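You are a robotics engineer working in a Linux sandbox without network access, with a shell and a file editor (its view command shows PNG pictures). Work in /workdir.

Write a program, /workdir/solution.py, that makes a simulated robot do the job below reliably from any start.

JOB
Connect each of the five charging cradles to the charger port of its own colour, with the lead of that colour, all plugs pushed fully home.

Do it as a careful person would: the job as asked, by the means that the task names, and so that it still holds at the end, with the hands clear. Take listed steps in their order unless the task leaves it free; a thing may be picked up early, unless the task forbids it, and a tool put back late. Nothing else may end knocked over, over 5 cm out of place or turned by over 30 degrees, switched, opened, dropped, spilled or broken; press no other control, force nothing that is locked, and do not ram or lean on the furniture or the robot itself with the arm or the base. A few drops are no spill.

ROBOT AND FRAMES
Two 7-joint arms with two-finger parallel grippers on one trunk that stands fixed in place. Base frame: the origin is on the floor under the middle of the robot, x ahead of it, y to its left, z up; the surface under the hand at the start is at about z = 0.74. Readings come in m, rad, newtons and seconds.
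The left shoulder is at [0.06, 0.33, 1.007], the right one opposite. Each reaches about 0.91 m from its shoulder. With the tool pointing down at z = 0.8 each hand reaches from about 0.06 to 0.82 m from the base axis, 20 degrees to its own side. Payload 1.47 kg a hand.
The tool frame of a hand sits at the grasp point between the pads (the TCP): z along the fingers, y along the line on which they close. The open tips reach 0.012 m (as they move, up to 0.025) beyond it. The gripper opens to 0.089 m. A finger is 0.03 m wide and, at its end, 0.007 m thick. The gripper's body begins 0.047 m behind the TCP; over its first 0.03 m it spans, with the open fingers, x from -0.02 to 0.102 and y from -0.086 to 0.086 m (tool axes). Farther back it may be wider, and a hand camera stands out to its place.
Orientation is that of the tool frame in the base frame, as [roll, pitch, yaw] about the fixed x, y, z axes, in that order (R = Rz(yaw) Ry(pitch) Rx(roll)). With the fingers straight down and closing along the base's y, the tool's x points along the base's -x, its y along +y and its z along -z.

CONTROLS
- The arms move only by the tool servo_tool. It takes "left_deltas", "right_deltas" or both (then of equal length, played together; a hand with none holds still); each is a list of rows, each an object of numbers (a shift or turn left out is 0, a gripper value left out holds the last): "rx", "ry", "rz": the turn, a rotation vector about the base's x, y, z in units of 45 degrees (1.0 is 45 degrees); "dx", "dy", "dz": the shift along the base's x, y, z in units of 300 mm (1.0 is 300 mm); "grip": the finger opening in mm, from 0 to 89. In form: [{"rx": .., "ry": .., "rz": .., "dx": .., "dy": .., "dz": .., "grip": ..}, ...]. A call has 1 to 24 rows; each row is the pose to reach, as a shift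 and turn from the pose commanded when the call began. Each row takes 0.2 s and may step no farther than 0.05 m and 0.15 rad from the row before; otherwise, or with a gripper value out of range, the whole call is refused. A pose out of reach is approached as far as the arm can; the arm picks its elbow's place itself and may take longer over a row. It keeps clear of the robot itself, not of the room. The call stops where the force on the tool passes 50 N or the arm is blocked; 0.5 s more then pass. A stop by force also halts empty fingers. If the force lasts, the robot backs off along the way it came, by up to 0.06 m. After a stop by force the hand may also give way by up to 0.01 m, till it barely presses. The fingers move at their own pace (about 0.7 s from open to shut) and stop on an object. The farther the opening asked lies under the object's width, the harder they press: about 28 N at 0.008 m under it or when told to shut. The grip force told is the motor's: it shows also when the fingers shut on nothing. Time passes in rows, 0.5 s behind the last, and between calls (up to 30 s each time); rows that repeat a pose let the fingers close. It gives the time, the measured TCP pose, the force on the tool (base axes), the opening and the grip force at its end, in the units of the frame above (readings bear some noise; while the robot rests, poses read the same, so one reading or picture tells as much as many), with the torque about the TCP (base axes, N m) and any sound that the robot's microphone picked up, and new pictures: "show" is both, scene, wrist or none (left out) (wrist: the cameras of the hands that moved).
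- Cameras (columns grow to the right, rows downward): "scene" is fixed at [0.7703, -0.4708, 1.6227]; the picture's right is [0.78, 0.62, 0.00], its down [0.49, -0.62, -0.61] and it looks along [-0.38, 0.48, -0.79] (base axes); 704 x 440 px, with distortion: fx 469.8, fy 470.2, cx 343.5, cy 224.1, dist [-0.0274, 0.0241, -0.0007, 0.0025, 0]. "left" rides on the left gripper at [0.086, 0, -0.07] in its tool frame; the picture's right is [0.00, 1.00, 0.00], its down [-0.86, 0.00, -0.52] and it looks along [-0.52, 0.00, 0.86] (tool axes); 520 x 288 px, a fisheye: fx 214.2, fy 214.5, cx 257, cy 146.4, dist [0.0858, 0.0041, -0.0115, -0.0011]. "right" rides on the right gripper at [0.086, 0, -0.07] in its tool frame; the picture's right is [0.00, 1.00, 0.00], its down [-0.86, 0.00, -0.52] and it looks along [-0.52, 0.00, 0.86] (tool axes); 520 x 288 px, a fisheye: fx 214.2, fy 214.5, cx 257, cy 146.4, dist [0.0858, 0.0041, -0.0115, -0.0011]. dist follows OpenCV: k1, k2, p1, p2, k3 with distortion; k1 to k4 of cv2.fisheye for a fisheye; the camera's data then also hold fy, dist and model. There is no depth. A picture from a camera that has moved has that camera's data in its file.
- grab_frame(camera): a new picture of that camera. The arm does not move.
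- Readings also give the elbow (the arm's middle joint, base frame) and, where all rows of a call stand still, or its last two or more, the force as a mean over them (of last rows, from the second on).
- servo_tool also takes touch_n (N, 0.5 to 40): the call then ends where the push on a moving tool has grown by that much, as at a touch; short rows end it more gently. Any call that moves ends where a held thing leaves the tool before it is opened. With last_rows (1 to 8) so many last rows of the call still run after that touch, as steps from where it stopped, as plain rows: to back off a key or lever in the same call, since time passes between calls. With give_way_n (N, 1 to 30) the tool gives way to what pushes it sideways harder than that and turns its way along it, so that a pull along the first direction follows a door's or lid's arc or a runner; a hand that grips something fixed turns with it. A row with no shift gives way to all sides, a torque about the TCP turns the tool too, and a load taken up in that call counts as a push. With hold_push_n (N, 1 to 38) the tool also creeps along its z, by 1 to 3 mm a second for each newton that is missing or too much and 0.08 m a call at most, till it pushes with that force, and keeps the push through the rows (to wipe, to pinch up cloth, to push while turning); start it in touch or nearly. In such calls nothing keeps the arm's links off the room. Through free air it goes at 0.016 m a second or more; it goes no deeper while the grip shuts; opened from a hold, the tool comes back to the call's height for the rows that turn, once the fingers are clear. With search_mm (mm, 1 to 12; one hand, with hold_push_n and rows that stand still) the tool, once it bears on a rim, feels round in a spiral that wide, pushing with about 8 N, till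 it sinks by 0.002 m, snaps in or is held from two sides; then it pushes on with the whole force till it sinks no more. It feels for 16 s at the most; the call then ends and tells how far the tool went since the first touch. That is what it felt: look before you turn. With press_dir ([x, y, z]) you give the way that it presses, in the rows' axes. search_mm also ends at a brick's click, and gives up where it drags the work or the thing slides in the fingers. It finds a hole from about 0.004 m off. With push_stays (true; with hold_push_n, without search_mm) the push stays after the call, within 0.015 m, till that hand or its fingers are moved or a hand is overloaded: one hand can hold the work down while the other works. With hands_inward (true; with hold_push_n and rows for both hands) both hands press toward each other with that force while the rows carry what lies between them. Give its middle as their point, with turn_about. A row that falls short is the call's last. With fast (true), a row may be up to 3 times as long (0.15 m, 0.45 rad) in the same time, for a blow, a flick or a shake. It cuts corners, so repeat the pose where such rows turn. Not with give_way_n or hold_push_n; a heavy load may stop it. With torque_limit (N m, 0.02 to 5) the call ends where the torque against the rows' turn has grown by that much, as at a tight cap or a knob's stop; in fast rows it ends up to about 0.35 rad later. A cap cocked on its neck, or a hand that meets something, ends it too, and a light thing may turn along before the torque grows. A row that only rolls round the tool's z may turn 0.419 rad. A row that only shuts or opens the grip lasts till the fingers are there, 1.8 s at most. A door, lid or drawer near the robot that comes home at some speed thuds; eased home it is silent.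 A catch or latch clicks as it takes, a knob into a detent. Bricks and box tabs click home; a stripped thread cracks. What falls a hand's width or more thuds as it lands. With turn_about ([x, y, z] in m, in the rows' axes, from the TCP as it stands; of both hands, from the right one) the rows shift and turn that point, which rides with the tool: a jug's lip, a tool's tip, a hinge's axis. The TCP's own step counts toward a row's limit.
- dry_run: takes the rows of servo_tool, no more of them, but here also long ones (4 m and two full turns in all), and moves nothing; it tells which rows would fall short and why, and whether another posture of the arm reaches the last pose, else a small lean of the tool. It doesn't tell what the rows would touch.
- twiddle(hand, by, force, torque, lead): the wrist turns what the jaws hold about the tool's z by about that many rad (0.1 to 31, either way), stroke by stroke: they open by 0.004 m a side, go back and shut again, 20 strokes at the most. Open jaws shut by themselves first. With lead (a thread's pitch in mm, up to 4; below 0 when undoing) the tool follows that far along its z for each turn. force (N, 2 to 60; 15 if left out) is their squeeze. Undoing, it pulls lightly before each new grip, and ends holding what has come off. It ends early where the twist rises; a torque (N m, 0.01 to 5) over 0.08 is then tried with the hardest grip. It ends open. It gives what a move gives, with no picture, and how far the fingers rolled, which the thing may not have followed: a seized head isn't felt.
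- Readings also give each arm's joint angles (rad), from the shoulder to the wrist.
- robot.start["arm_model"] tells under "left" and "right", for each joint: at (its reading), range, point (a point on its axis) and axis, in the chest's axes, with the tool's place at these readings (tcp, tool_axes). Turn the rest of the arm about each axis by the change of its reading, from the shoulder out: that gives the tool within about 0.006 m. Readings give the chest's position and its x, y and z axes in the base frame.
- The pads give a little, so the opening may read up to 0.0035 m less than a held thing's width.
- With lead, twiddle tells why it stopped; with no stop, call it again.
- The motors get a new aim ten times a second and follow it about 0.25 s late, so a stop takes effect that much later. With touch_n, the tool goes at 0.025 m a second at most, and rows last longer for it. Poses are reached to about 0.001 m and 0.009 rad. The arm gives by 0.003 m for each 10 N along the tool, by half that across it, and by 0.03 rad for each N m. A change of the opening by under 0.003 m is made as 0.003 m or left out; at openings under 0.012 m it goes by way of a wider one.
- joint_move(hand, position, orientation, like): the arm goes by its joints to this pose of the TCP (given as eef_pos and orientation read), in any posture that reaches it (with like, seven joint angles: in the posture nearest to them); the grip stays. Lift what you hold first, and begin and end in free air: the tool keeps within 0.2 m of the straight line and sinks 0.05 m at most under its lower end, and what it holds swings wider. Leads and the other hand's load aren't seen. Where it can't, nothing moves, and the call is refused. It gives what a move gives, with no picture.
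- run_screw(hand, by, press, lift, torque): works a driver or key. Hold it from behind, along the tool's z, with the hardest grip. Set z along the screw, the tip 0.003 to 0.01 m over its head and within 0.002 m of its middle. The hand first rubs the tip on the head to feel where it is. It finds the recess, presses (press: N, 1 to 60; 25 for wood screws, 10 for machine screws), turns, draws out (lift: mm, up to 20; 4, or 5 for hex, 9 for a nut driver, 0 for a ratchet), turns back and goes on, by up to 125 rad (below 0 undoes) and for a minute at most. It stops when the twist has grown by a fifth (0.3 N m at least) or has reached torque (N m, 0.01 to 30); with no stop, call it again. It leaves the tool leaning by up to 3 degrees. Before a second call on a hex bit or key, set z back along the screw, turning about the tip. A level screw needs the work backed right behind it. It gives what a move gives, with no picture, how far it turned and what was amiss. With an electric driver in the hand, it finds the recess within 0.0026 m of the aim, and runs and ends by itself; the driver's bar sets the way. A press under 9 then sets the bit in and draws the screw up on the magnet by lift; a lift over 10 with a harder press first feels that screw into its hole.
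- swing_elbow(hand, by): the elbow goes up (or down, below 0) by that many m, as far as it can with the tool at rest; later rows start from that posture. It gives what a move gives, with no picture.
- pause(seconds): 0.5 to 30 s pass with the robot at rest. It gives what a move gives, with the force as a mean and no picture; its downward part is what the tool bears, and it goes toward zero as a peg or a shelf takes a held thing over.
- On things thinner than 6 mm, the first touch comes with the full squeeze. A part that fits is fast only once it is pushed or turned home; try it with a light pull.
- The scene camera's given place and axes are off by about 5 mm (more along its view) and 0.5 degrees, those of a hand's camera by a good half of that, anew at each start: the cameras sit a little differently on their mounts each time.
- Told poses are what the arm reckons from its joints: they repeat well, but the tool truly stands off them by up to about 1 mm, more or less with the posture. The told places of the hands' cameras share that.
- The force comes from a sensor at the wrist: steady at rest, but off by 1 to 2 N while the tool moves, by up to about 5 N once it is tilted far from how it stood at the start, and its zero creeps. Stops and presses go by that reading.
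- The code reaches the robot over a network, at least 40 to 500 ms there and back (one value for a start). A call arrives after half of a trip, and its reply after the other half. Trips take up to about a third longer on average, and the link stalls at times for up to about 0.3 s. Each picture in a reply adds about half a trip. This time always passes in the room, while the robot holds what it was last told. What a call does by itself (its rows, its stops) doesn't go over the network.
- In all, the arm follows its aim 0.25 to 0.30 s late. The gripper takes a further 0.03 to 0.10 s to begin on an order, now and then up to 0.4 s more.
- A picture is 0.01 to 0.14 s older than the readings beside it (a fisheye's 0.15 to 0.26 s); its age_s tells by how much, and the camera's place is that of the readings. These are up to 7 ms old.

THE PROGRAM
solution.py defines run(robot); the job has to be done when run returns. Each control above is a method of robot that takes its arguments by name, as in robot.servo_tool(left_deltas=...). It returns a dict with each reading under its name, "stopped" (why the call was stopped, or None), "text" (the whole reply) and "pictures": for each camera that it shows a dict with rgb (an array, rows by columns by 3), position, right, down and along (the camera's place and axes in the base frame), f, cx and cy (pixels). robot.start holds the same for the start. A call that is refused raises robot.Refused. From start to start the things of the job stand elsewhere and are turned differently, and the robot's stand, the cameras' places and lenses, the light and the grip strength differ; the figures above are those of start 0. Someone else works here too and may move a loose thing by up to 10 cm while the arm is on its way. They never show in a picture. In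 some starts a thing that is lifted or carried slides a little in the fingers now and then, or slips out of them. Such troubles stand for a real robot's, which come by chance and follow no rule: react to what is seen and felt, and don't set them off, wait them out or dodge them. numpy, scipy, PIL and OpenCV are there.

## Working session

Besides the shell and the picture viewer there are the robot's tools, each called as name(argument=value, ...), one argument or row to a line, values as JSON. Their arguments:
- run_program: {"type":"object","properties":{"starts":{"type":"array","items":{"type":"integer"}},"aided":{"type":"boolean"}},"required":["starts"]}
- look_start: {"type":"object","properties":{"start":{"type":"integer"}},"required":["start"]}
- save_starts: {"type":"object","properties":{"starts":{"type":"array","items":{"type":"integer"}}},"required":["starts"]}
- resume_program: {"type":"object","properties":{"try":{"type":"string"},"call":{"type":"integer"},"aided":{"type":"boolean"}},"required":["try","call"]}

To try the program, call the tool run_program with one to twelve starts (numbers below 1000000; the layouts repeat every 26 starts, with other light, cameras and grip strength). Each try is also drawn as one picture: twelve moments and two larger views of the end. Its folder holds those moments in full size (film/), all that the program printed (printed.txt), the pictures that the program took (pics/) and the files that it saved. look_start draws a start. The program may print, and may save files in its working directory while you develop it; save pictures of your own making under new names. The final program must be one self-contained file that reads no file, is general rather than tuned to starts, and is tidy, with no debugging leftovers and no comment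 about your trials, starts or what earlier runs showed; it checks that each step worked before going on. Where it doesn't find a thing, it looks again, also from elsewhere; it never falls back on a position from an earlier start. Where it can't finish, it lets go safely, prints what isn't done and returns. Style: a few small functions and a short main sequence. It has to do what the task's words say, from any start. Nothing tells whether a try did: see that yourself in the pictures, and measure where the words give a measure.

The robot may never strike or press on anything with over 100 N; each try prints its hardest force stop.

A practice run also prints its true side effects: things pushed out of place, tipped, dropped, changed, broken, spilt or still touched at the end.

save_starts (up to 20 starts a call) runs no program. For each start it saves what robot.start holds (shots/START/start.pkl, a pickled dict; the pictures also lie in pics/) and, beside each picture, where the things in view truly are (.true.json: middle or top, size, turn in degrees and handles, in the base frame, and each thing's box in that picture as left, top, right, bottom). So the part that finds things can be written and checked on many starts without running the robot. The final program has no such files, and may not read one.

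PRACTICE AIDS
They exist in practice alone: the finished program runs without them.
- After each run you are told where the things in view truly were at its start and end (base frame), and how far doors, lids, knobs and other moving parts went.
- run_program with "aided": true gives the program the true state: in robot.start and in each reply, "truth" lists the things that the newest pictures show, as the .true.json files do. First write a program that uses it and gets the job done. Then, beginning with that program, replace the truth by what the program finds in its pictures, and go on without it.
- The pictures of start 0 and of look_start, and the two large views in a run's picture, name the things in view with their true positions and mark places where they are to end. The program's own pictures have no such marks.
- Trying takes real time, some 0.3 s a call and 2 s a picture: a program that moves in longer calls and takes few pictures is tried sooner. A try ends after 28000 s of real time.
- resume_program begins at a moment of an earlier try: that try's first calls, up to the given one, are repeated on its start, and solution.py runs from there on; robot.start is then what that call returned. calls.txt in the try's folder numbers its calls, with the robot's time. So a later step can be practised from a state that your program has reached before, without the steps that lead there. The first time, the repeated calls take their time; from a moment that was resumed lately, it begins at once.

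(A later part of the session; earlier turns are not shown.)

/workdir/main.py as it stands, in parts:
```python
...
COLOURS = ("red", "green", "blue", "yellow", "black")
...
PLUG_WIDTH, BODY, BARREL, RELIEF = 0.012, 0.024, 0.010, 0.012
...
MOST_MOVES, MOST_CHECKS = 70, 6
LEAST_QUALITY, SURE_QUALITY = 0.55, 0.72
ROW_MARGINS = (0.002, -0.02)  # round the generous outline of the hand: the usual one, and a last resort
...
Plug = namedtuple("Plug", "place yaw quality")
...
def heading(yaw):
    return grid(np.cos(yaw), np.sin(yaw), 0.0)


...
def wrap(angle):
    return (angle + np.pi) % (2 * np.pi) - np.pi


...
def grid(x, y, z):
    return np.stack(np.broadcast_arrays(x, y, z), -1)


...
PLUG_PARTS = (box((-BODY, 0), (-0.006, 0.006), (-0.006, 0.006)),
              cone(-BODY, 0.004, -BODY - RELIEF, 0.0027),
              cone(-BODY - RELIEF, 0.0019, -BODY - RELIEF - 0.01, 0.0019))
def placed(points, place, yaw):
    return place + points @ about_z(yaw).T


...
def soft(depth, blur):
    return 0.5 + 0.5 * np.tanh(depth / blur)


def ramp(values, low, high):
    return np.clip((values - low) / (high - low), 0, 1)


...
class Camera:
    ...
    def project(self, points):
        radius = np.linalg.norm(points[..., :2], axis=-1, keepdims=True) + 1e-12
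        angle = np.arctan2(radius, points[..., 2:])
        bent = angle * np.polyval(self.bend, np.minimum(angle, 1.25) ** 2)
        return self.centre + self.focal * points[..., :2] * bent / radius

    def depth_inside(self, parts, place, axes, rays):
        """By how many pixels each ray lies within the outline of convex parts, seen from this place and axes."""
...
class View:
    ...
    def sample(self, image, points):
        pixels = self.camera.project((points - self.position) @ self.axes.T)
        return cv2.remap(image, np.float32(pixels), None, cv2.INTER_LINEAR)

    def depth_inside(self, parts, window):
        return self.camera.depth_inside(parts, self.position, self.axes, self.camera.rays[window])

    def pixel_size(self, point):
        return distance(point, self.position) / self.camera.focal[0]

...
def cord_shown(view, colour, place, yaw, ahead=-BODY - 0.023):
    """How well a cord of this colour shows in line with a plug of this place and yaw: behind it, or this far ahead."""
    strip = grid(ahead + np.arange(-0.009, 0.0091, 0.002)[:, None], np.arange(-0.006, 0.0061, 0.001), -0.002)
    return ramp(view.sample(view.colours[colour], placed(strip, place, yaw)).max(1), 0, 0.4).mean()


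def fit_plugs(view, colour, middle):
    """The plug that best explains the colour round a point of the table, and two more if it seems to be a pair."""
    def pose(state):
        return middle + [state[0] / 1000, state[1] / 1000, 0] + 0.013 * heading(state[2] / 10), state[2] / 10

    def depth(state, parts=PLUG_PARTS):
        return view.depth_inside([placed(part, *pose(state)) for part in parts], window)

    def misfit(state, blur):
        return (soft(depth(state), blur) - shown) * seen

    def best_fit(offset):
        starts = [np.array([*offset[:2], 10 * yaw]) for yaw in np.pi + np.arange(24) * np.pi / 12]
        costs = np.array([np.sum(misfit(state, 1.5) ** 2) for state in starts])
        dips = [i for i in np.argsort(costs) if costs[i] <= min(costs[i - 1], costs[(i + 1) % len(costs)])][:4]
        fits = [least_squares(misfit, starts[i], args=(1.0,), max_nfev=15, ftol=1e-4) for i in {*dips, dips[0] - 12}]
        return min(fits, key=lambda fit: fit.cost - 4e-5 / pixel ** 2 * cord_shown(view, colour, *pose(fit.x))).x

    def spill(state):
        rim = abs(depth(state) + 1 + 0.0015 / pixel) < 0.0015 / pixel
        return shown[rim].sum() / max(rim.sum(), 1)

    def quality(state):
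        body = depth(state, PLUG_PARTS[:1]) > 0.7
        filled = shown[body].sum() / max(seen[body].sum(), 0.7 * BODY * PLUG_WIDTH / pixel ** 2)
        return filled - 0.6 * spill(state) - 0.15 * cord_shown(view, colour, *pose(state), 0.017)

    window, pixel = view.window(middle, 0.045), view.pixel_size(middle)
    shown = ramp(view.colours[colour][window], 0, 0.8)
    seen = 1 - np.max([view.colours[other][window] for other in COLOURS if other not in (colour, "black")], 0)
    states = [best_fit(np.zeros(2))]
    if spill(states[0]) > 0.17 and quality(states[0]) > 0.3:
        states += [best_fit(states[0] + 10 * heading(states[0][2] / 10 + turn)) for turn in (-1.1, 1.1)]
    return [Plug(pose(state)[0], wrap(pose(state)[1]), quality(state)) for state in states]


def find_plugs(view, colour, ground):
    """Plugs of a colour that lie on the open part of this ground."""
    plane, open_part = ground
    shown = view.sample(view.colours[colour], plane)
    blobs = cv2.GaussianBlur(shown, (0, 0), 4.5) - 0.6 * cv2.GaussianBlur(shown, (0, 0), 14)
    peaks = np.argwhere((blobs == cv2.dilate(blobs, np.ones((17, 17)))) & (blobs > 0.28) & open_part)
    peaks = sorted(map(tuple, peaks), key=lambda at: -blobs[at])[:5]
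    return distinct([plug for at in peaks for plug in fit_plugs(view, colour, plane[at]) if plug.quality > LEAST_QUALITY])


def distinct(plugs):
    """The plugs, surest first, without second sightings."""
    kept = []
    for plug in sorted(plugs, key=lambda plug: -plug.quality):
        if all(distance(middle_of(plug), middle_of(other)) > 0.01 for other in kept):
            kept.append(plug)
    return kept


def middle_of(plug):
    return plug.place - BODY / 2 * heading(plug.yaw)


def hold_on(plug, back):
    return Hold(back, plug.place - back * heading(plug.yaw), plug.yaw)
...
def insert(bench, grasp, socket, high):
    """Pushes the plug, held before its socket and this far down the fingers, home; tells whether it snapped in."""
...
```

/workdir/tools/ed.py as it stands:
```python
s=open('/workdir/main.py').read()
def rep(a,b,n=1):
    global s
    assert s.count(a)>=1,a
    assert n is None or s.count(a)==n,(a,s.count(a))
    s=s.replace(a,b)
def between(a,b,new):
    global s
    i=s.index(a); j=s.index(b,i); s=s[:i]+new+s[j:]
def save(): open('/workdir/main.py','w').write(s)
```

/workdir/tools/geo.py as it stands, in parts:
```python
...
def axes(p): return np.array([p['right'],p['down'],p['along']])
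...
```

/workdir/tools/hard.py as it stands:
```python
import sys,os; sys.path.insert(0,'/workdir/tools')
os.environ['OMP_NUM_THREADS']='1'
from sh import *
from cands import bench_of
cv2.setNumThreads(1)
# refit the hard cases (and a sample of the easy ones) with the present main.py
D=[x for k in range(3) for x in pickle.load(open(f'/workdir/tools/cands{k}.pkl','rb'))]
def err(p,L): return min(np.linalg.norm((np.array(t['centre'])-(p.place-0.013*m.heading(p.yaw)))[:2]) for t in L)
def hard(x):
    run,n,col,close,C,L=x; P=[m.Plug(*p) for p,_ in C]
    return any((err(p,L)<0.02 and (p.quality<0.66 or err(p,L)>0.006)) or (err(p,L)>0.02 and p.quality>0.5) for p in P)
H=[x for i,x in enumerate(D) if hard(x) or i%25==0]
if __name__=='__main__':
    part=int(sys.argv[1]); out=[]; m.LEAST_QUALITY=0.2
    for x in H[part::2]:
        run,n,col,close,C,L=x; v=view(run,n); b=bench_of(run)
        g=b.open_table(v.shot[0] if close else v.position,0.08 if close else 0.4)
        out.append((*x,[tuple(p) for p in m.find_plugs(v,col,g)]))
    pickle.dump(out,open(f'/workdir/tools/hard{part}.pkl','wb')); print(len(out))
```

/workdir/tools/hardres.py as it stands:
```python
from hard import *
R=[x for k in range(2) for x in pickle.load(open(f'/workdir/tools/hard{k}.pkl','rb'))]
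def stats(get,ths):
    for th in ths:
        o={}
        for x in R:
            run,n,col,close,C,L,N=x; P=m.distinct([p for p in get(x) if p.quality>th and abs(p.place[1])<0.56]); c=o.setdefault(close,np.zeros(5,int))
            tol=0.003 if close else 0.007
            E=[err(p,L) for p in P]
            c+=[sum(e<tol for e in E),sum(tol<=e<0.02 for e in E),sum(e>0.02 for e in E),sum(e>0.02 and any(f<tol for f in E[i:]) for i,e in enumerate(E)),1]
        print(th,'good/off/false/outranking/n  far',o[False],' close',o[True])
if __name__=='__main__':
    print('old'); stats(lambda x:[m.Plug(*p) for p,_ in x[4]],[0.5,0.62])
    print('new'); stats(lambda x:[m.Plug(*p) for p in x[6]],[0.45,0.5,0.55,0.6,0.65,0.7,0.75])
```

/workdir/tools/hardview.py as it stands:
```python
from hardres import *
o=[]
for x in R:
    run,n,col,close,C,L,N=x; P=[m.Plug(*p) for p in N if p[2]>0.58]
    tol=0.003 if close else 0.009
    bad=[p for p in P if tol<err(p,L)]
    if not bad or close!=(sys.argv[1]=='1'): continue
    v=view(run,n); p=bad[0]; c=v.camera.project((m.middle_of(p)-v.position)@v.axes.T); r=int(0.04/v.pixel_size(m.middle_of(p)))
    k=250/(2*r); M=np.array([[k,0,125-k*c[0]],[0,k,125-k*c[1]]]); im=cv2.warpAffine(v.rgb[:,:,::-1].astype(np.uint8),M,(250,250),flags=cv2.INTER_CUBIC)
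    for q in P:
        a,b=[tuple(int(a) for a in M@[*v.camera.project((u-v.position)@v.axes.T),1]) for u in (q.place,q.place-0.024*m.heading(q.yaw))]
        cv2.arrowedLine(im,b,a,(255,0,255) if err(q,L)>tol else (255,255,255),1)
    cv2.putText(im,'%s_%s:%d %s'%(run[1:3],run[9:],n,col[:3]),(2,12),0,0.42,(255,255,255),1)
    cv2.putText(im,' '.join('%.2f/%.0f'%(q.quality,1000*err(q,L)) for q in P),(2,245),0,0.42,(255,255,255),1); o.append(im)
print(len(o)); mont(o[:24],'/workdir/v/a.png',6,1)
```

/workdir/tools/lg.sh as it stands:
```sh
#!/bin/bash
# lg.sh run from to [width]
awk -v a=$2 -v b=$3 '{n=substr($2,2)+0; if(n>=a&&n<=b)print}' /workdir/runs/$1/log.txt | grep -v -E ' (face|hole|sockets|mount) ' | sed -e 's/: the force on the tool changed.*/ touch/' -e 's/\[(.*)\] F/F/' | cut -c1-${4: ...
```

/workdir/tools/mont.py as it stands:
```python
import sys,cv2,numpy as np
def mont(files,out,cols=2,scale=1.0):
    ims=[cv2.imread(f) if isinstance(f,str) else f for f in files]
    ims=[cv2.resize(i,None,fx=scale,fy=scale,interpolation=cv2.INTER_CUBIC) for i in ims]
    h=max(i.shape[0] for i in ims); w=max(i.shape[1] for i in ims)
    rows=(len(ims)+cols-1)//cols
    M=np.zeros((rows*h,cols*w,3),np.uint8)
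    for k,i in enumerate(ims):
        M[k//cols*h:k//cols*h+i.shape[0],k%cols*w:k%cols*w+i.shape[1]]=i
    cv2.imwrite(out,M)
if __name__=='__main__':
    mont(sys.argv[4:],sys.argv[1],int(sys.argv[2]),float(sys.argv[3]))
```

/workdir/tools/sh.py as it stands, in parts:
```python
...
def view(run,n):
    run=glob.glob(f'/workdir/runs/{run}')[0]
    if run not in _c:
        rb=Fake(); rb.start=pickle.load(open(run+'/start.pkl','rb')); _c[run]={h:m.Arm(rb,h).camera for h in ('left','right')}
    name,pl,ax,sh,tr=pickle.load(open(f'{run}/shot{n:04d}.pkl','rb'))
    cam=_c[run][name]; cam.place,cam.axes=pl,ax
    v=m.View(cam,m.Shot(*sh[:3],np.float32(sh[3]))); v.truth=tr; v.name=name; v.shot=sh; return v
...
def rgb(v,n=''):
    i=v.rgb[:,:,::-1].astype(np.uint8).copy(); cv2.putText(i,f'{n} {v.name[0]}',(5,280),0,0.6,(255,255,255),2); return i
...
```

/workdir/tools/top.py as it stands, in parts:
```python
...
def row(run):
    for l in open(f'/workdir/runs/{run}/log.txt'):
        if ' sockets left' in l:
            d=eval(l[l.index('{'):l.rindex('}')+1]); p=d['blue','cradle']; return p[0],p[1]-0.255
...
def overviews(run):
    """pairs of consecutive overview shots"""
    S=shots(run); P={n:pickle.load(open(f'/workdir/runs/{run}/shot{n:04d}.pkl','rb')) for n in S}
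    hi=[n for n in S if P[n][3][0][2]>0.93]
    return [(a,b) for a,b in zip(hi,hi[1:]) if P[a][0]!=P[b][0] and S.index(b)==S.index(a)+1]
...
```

View /workdir/v/a.png

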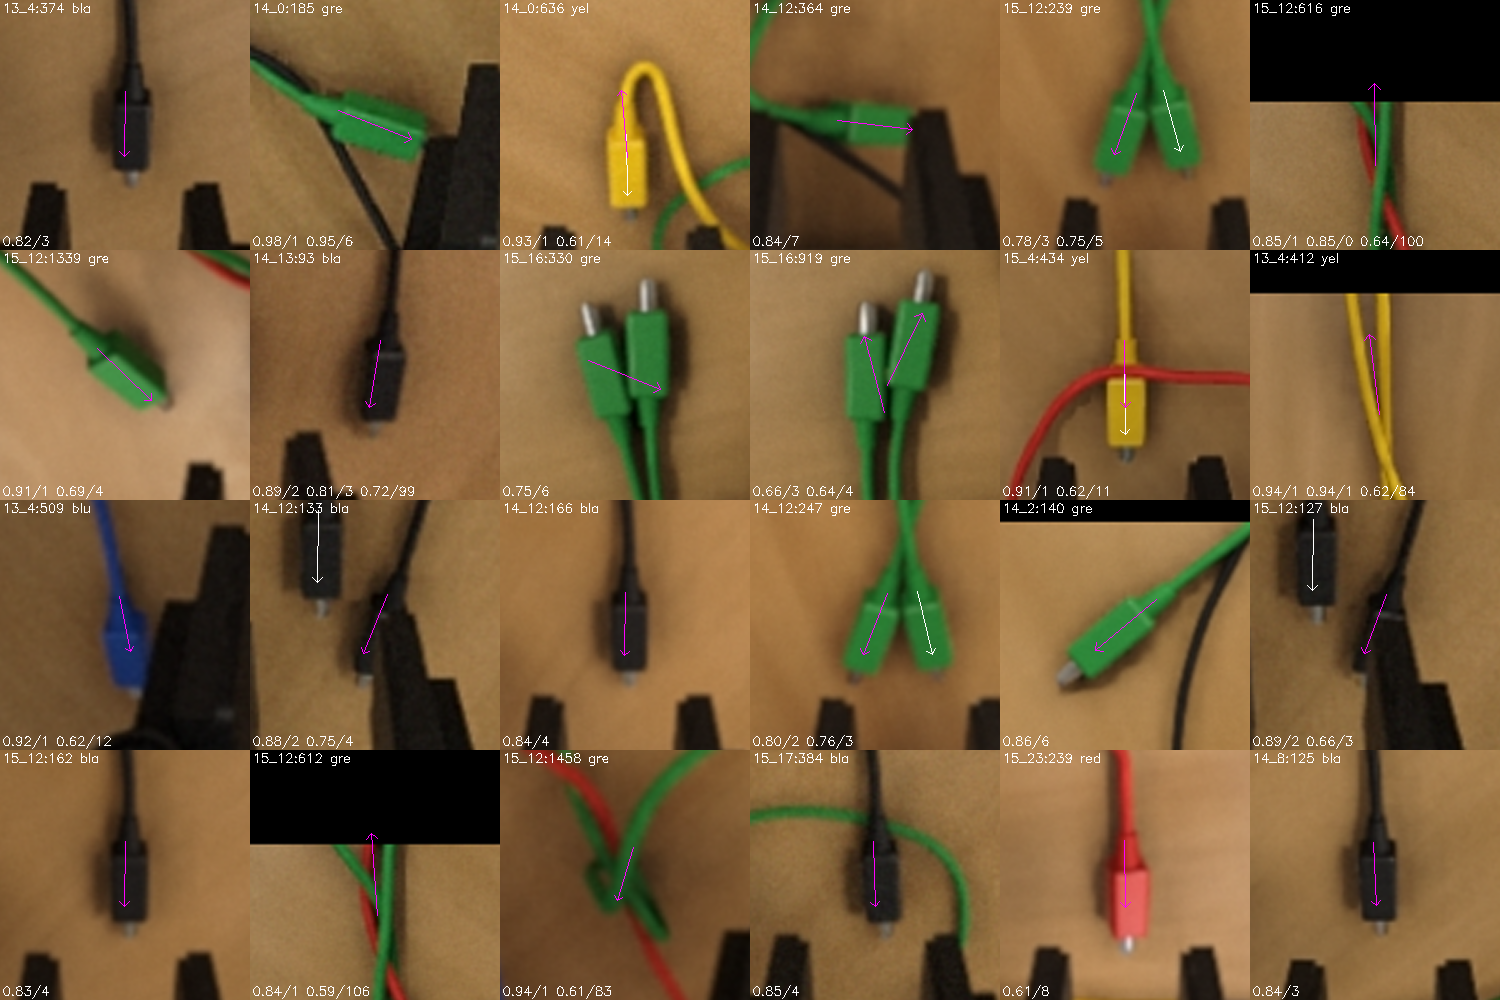

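```bash
cd /workdir && cat > /tmp/e2.py <<'EOF'
import sys; sys.path.insert(0,'/workdir/tools')
from ed import *
between('def fit_plugs(','def find_plugs(','''def fit_plugs(view, colour, middle):
    """The plug, or the pair of plugs side by side, that best explains the colour round a point of the table."""
    def poses(state):
        return [(middle + [x / 1000, y / 1000, 0] + 0.013 * heading(yaw / 10), wrap(yaw / 10)) for x, y, yaw in state.reshape(-1, 3)]

    def depth(places, parts=PLUG_PARTS):
        return view.depth_inside([placed(part, *pose) for pose in places for part in parts], window)

    def misfit(state, blur):
        return (soft(depth(poses(state)), blur) - shown) * seen

    def best_fit(asides):
        starts = [np.ravel([(-aside * np.sin(yaw), aside * np.cos(yaw), 10 * yaw) for aside in asides])
                  for yaw in np.pi + np.arange(24) * np.pi / 12]
        costs = np.array([np.sum(misfit(state, 1.5) ** 2) for state in starts])
        dips = [i for i in np.argsort(costs) if costs[i] <= min(costs[i - 1], costs[(i + 1) % len(costs)])][:4]
        fits = [least_squares(misfit, starts[i], args=(1.0,), max_nfev=15, ftol=1e-4) for i in {*dips, dips[0] - 12}]
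        return poses(min(fits, key=lambda fit: fit.cost - 4e-5 / pixel ** 2 * cord_shown(view, colour, *poses(fit.x)[0])).x)

    def spill(places):
        rim = abs(depth(places) + 1 + 0.0015 / pixel) < 0.0015 / pixel
        return shown[rim].sum() / max(rim.sum(), 1)

    def filled(pose):
        body = depth([pose], PLUG_PARTS[:1]) > 0.7
        return shown[body].sum() / max(seen[body].sum(), 0.7 * BODY * PLUG_WIDTH / pixel ** 2)

    window, pixel = view.window(middle, 0.045), view.pixel_size(middle)
    shown = ramp(view.colours[colour][window], 0, 0.8)
    seen = 1 - np.max([view.colours[other][window] for other in COLOURS if other not in (colour, "black")], 0)
    fits = [best_fit([0])]
    if spill(fits[0]) > 0.14 and filled(fits[0][0]) > 0.6:
        fits.append(best_fit([-7, 7]))
    rated = [[Plug(*pose, filled(pose) - 0.6 * spill(fit) - 0.15 * cord_shown(view, colour, *pose, 0.017)) for pose in fit]
             for fit in fits]
    return max(rated, key=lambda plugs: min(plug.quality for plug in plugs))


''')
between('def distinct(','def middle_of(','''def distinct(plugs):
    """The plugs, surest first, without those whose body would lie in that of a surer one."""
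    def gap(*pair):
        a, b = (placed(grid(-np.arange(0.004, BODY, 0.004), 0, 0), plug.place, plug.yaw) for plug in pair)
        return np.linalg.norm(a - b[:, None], axis=2).min()

    kept = []
    for plug in sorted(plugs, key=lambda plug: -plug.quality):
        if all(gap(plug, other) > 0.008 for other in kept):
            kept.append(plug)
    return kept


''')
rep('LEAST_QUALITY, SURE_QUALITY = 0.55, 0.72','LEAST_QUALITY, SURE_QUALITY = 0.57, 0.7')
save()
EOF
python /tmp/e2.py; time (python tools/hard.py 0 & python tools/hard.py 1; wait); cd tools; python hardres.py; python hardview.py 1
```

```text
251
252
old
0.5 good/off/false/outranking/n  far [403  53  94   5 430]  close [78 15 22  1 73]
0.62 good/off/false/outranking/n  far [317  36  10   0 430]  close [72 14  2  0 73]
new
0.45 good/off/false/outranking/n  far [538  55 174   3 430]  close [88 19 18  0 73]
0.5 good/off/false/outranking/n  far [535  54  96   2 430]  close [88 18 13  0 73]
0.55 good/off/false/outranking/n  far [531  51  46   0 430]  close [88 16  6  0 73]
0.6 good/off/false/outranking/n  far [525  50   6   0 430]  close [88 16  3  0 73]
0.65 good/off/false/outranking/n  far [507  44   2   0 430]  close [87 14  1  0 73]
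0.7 good/off/false/outranking/n  far [477  42   0   0 430]  close [85 11  1  0 73]
0.75 good/off/false/outranking/n  far [440  40   0   0 430]  close [82 10  0  0 73]
20
real	7m22.753s
user	14m10.060s
sys	0m3.609s
```

View /workdir/v/a.png

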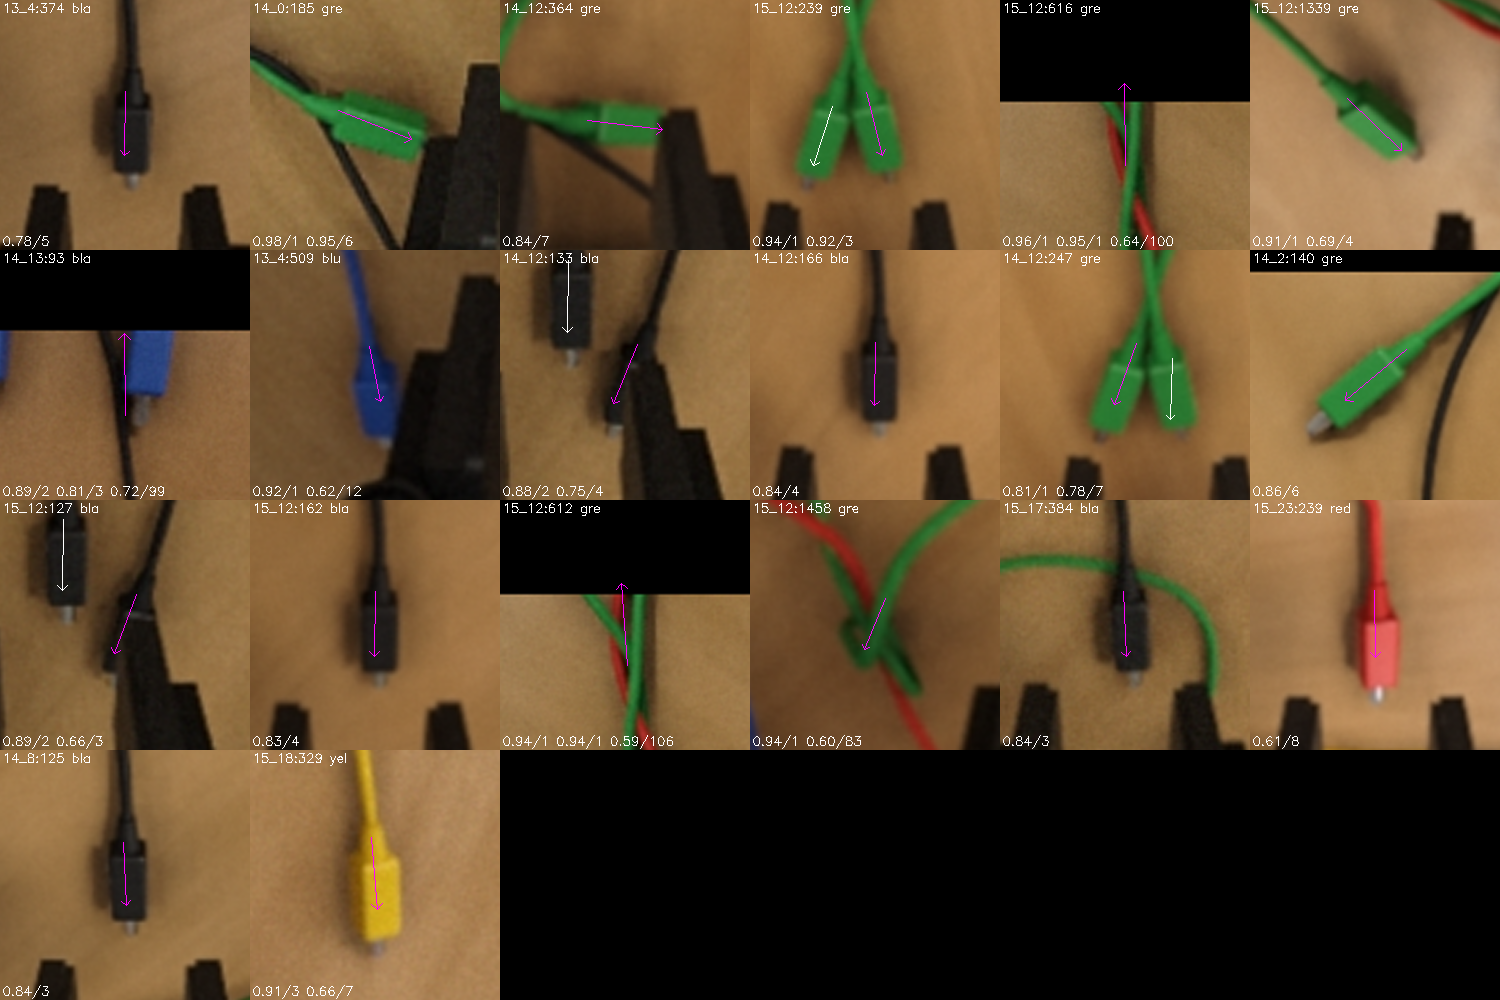

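```bash
cd /workdir/tools && cat > crops.py <<'EOF'
from sh import *
o=[];o2=[]
for a in sys.argv[1:]:
    r,n,col=a.split(':'); k,s=r.split('_'); v=view('%03d_start%s'%(int(k),s),int(n)); col=[c for c in m.COLOURS if c.startswith(col)][0]
    t=min([t for t in v.truth if t['name'].startswith(col) and t['name'].endswith('plug')],key=lambda t:np.linalg.norm(np.array(t['centre'])-v.shot[0])); c3=np.array(t['centre'])
    c=v.camera.project((c3-v.position)@v.axes.T); r_=int(0.035/v.pixel_size(c3)); k=250/(2*r_); M=np.array([[k,0,125-k*c[0]],[0,k,125-k*c[1]]])
    im=cv2.warpAffine(v.rgb[:,:,::-1].astype(np.uint8),M,(250,250),flags=cv2.INTER_CUBIC); mp=cv2.warpAffine(cv2.cvtColor(np.uint8(255*v.colours[col]),cv2.COLOR_GRAY2BGR),M,(250,250),flags=cv2.INTER_NEAREST)
    y=np.radians(t['yaw']+90); pts=v.camera.project((m.placed(m.PLUG_PARTS[0],c3+0.013*m.heading(y),y)-v.position)@v.axes.T)@M[:,:2].T+M[:,2]
    cv2.polylines(mp,[cv2.convexHull(np.int32(pts))],True,(0,0,255),1)
    top=v.sample(v.rgb,(c3+0.006*m.UP)[None,None])[0,0]; wood=np.median(v.sample(v.rgb,m.grid(c3[0]+np.arange(-.04,.04,.002)[:,None],c3[1]+np.arange(-.04,.04,.002),.74)).reshape(-1,3),0)
    print(a,top.round(),wood.round(),(top/wood).round(2)); o.append(im); o2.append(mp)
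mont(o+o2,'/workdir/v/a.png',len(o),1)
EOF
python crops.py 15_23:239:red 15_18:329:yel 15_12:162:bla 13_4:374:bla 14_8:125:bla 14_2:140:gre
```

```text
15_23:239:red [226. 100.  93.] [175. 127.  84.] [1.29 0.79 1.11]
15_18:329:yel [202. 162.  30.] [151. 110.  63.] [1.34 1.47 0.48]
15_12:162:bla [31. 28. 25.] [142. 103.  59.] [0.22 0.27 0.43]
13_4:374:bla [31. 29. 28.] [136. 103.  62.] [0.23 0.28 0.44]
14_8:125:bla [33. 31. 29.] [147. 111.  66.] [0.22 0.28 0.44]
14_2:140:gre [ 44. 135.  57.] [169. 129.  76.] [0.26 1.05 0.76]
```

View /workdir/v/a.png

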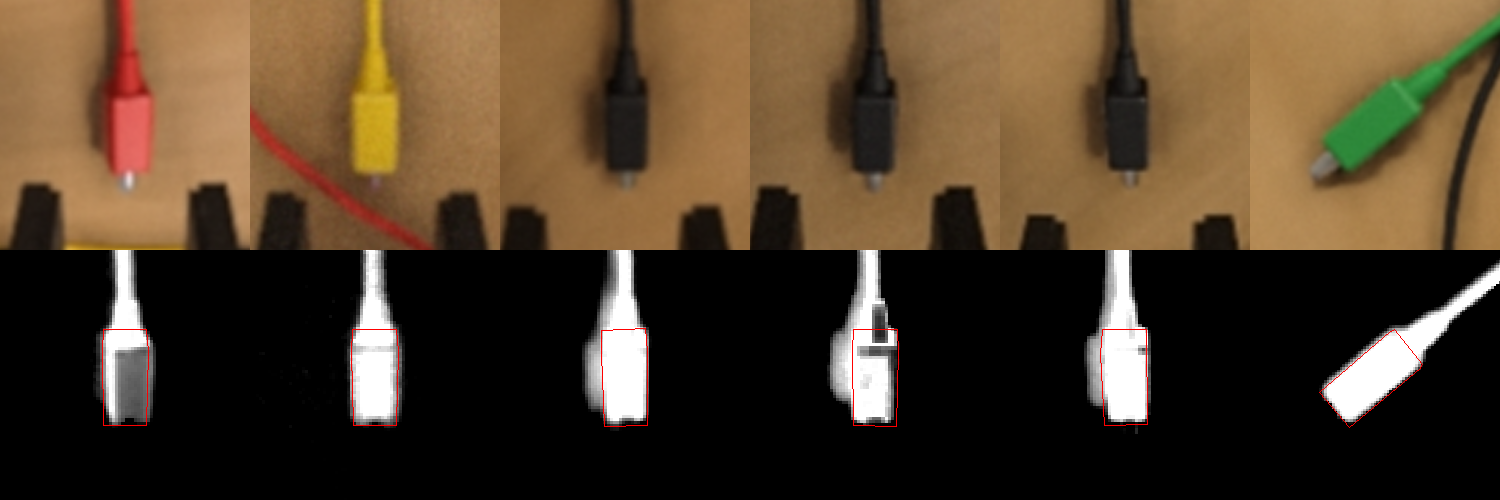

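```bash
cd /workdir/tools && cat > edges.py <<'EOF'
from sh import *
from top import row,overviews
o=[]
for p in sorted(glob.glob('/workdir/runs/014*')+glob.glob('/workdir/runs/015*'))[::2]:
    run=p.split('/')[-1]; face,c=row(run); res=0.004
    xs=np.arange(0.85,0.15,-res); ys=np.arange(0.8,-0.8,-res); G=m.grid(xs[:,None],ys,0.74); best=np.zeros(G.shape[:2]); img=np.zeros(G.shape,np.float32)
    for n in overviews(run)[0]:
        v=view(run,n); w=(v.sample(v.clear,G)>0.99)/np.linalg.norm(G-v.position,axis=2); k=w>best; img[k]=v.sample(v.rgb,G)[k]; best=np.maximum(best,w)
    img=np.ascontiguousarray(img[:,:,::-1].astype(np.uint8))
    for y in (-0.56,0.56): img[::3,int((0.8-y)/res)]=255
    img[int((0.85-face+0.34)/res),::3]=255
    cv2.putText(img,'%s f%.2f c%.2f'%(run[9:],face,c),(5,12),0,0.45,(255,255,255),1); o.append(img)
mont(o,'/workdir/v/a.png',3,1.25)
EOF
python edges.py
```

```text
(no output)
```

View /workdir/v/a.png

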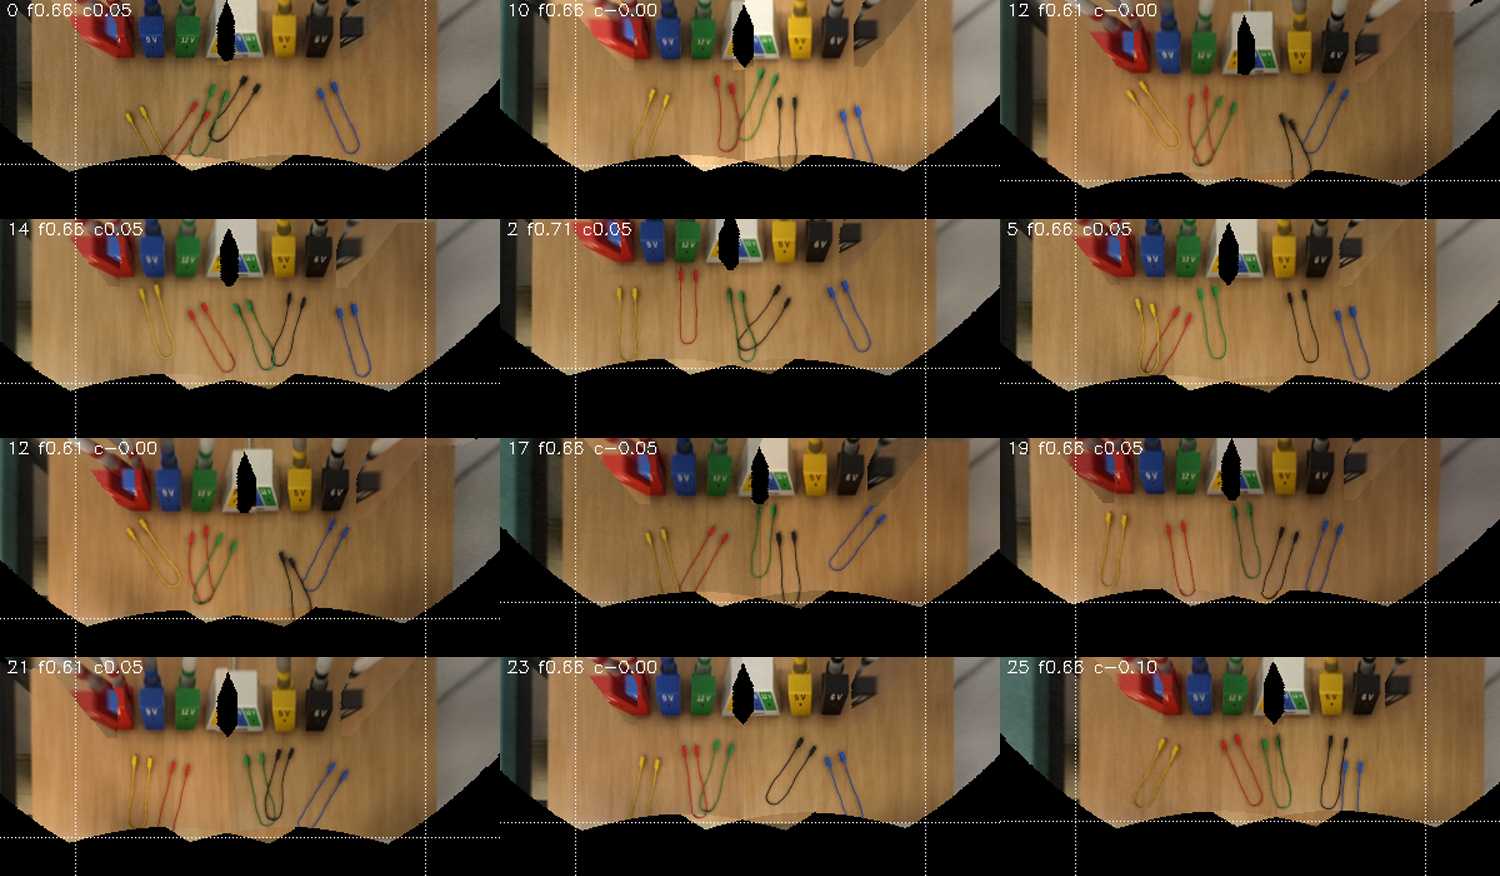

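```bash
cd /workdir && tools/lg.sh 015_start4 545 700 200 | grep -E 'MOVE|spot|lay|plugs' | head -24; echo; tools/lg.sh 015_start12 1361 1420 260 | grep -v -E 'effort|joints' | head -14
```

```text
 817.1 #551 plugs blue ['(0.5568 -0.3540 -21d q0.88)', '(0.6182 -0.4591 -26d q0.85)'] | TRUE (0.5591 -0.3547 0.746 -21d t90) (0.6208 -0.4595 0.746 -25d t90)
 817.1 #551 MOVE blue cradle (0.5568 -0.3540 -21d q0.88) [ 0.396 -0.046  0.776] False None
 829.7 #561 spot (array([ 0.39313283, -0.19955072,  0.746     ]), 0.379841671345853)
 846.5 #565 lay [ 0.3739 -0.2071  0.7708] w 0.0121 F [-0.5  0.4 -0.2]
 856.3 #574 plugs blue ['(0.3895 -0.1933 58d q0.90)', '(0.6171 -0.4579 -24d q0.87)'] | TRUE (0.3897 -0.1919 0.746 59d t90) (0.6200 -0.4581 0.746 -23d t90)
 856.3 #574 MOVE blue cradle (0.3895 -0.1933 58d q0.90) [ 0.396 -0.046  0.776] False None
 870.0 #584 spot (array([ 0.39716625, -0.14226939,  0.746     ]), 0.7000000000000002)
 881.4 #589 lay [ 0.3824 -0.1551  0.7697] w 0.0121 F [-0.5  0.2 -0.2]
 892.3 #598 plugs blue ['(0.3962 -0.1398 67d q0.89)', '(0.6149 -0.4567 -34d q0.88)'] | TRUE (0.3961 -0.1380 0.746 67d t90) (0.6168 -0.4573 0.746 -34d t90)
 892.3 #598 MOVE blue cradle (0.3962 -0.1398 67d q0.89) [ 0.396 -0.046  0.776] False None
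 905.9 #609 spot (array([ 0.42303893, -0.22932239,  0.746     ]), 0.4004157237297282)
 917.3 #613 lay [ 0.4041 -0.2365  0.7694] w 0.0121 F [-0.5  0.1  0. ]
 927.7 #622 plugs blue ['(0.4249 -0.2251 36d q0.89)', '(0.6151 -0.4573 -33d q0.89)'] | TRUE (0.4254 -0.2232 0.746 37d t90) (0.6169 -0.4571 0.746 -33d t90)
 927.7 #622 MOVE blue cradle (0.4249 -0.2251 36d q0.89) [ 0.396 -0.046  0.776] False None
 940.6 #632 spot (array([ 0.38577406, -0.19105479,  0.746     ]), 0.6172163339129889)
 950.7 #636 lay [ 0.3697 -0.2031  0.7699] w 0.0121 F [-0.2  0.3  0.1]
 961.1 #645 plugs blue ['(0.3859 -0.1890 58d q0.91)', '(0.6154 -0.4566 -30d q0.84)'] | TRUE (0.3857 -0.1879 0.746 59d t90) (0.6163 -0.4565 0.746 -30d t90)
 961.1 #645 MOVE blue cradle (0.3859 -0.1890 58d q0.91) [ 0.396 -0.046  0.776] False None
 974.4 #655 spot (array([ 0.39716625, -0.13626939,  0.746     ]), 0.6999999999999998)
 986.0 #660 lay [ 0.3821 -0.149   0.77  ] w 0.0121 F [-0.2  0.3  0.1]
 996.8 #669 plugs blue ['(0.3984 -0.1358 49d q0.90)', '(0.5858 -0.4282 -34d q0.87)'] | TRUE (0.3985 -0.1342 0.746 49d t90) (0.5878 -0.4283 0.746 -34d t90)
 996.8 #669 MOVE blue port (0.5858 -0.4282 -34d q0.87) [ 0.416 -0.186  0.776] True None

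2353.4 #1361 plugs green ['(0.4014 0.1199 -38d q0.90)', '(0.4327 0.3697 132d q0.82)'] | TRUE (0.4305 0.3706 0.749 125d t76) (0.4010 0.1206 0.749 -40d t83)
2353.4 #1361 MOVE green cradle (0.4327 0.3697 132d q0.82) [0.416 0.262 0.776] True None
2359.5 #1364 inspect left ['(0.4303 0.3708 123d q0.81)'] | TRUE (0.4305 0.3706 0.749 125d t76) (0.4010 0.1206 0.749 -40d t83)
2359.5 #1364 crossed 0 [0.001 0.   ] [(0.02, 0.0), (0.042, 0.02), (0.044, 0.02)] 46
2370.7 #1373 pick 20 left tilt 0.0 yaw 123.0 flip False off [-0.   0.   0.4] w 0.012 F [ 0.6  0.7 -0.8] | INHAND [-0.4 -0.4  2.6] dyaw 1 tilt 76 [0.4307 0.3708 0.749 ]
2384.0 #1376 carry True [0.5371 0.1591 0.8441] w 0.012 F [ 0.6  0.7 -0.8] | INHAND [-0.1 -0.   3.2] dyaw 0 tilt 76 [0.557 0.159 0.824]
2388.4 #1379 aim ('green', 'cradle') 0 0 | INHAND [0.  0.7 2.4] dyaw 0 tilt 76 [0.595 0.16  0.779]
2393.9 #1382 push False 0.5 F [-15.1   3.2   5.7] end [0.5861 0.1587 0.8005]
2398.4 #1387 aim ('green', 'cradle') 0 0.0022 | INHAND [-0.3  0.7  2.9] dyaw 0 tilt 76 [0.594 0.16  0.782]
2405.0 #1391 push False 2.7 F [-16.6   5.9   4.8] end [0.5872 0.159  0.8022]
2411.6 #1398 aim ('green', 'cradle') 0 -0.0022 | INHAND [-0.6  0.9  2.5] dyaw 0 tilt 76 [0.594 0.16  0.777]
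2415.6 #1400 push False 0.1 F [-8.2  1.2  1.7] end [0.5845 0.1588 0.7975]
2421.7 #1407 aim ('green', 'cradle') 0.0028 0 | INHAND [-0.6  0.5  3.2] dyaw 0 tilt 76 [0.594 0.162 0.78 ]
2428.5 #1411 push False 2.2 F [-18.5   2.2   7.9] end [0.5872 0.1596 0.8021]
```

```bash
cd /workdir && python tools/top.py 2 15_4:551,574,598,645 15_12:1361,1455
```

```text
(no output)
```

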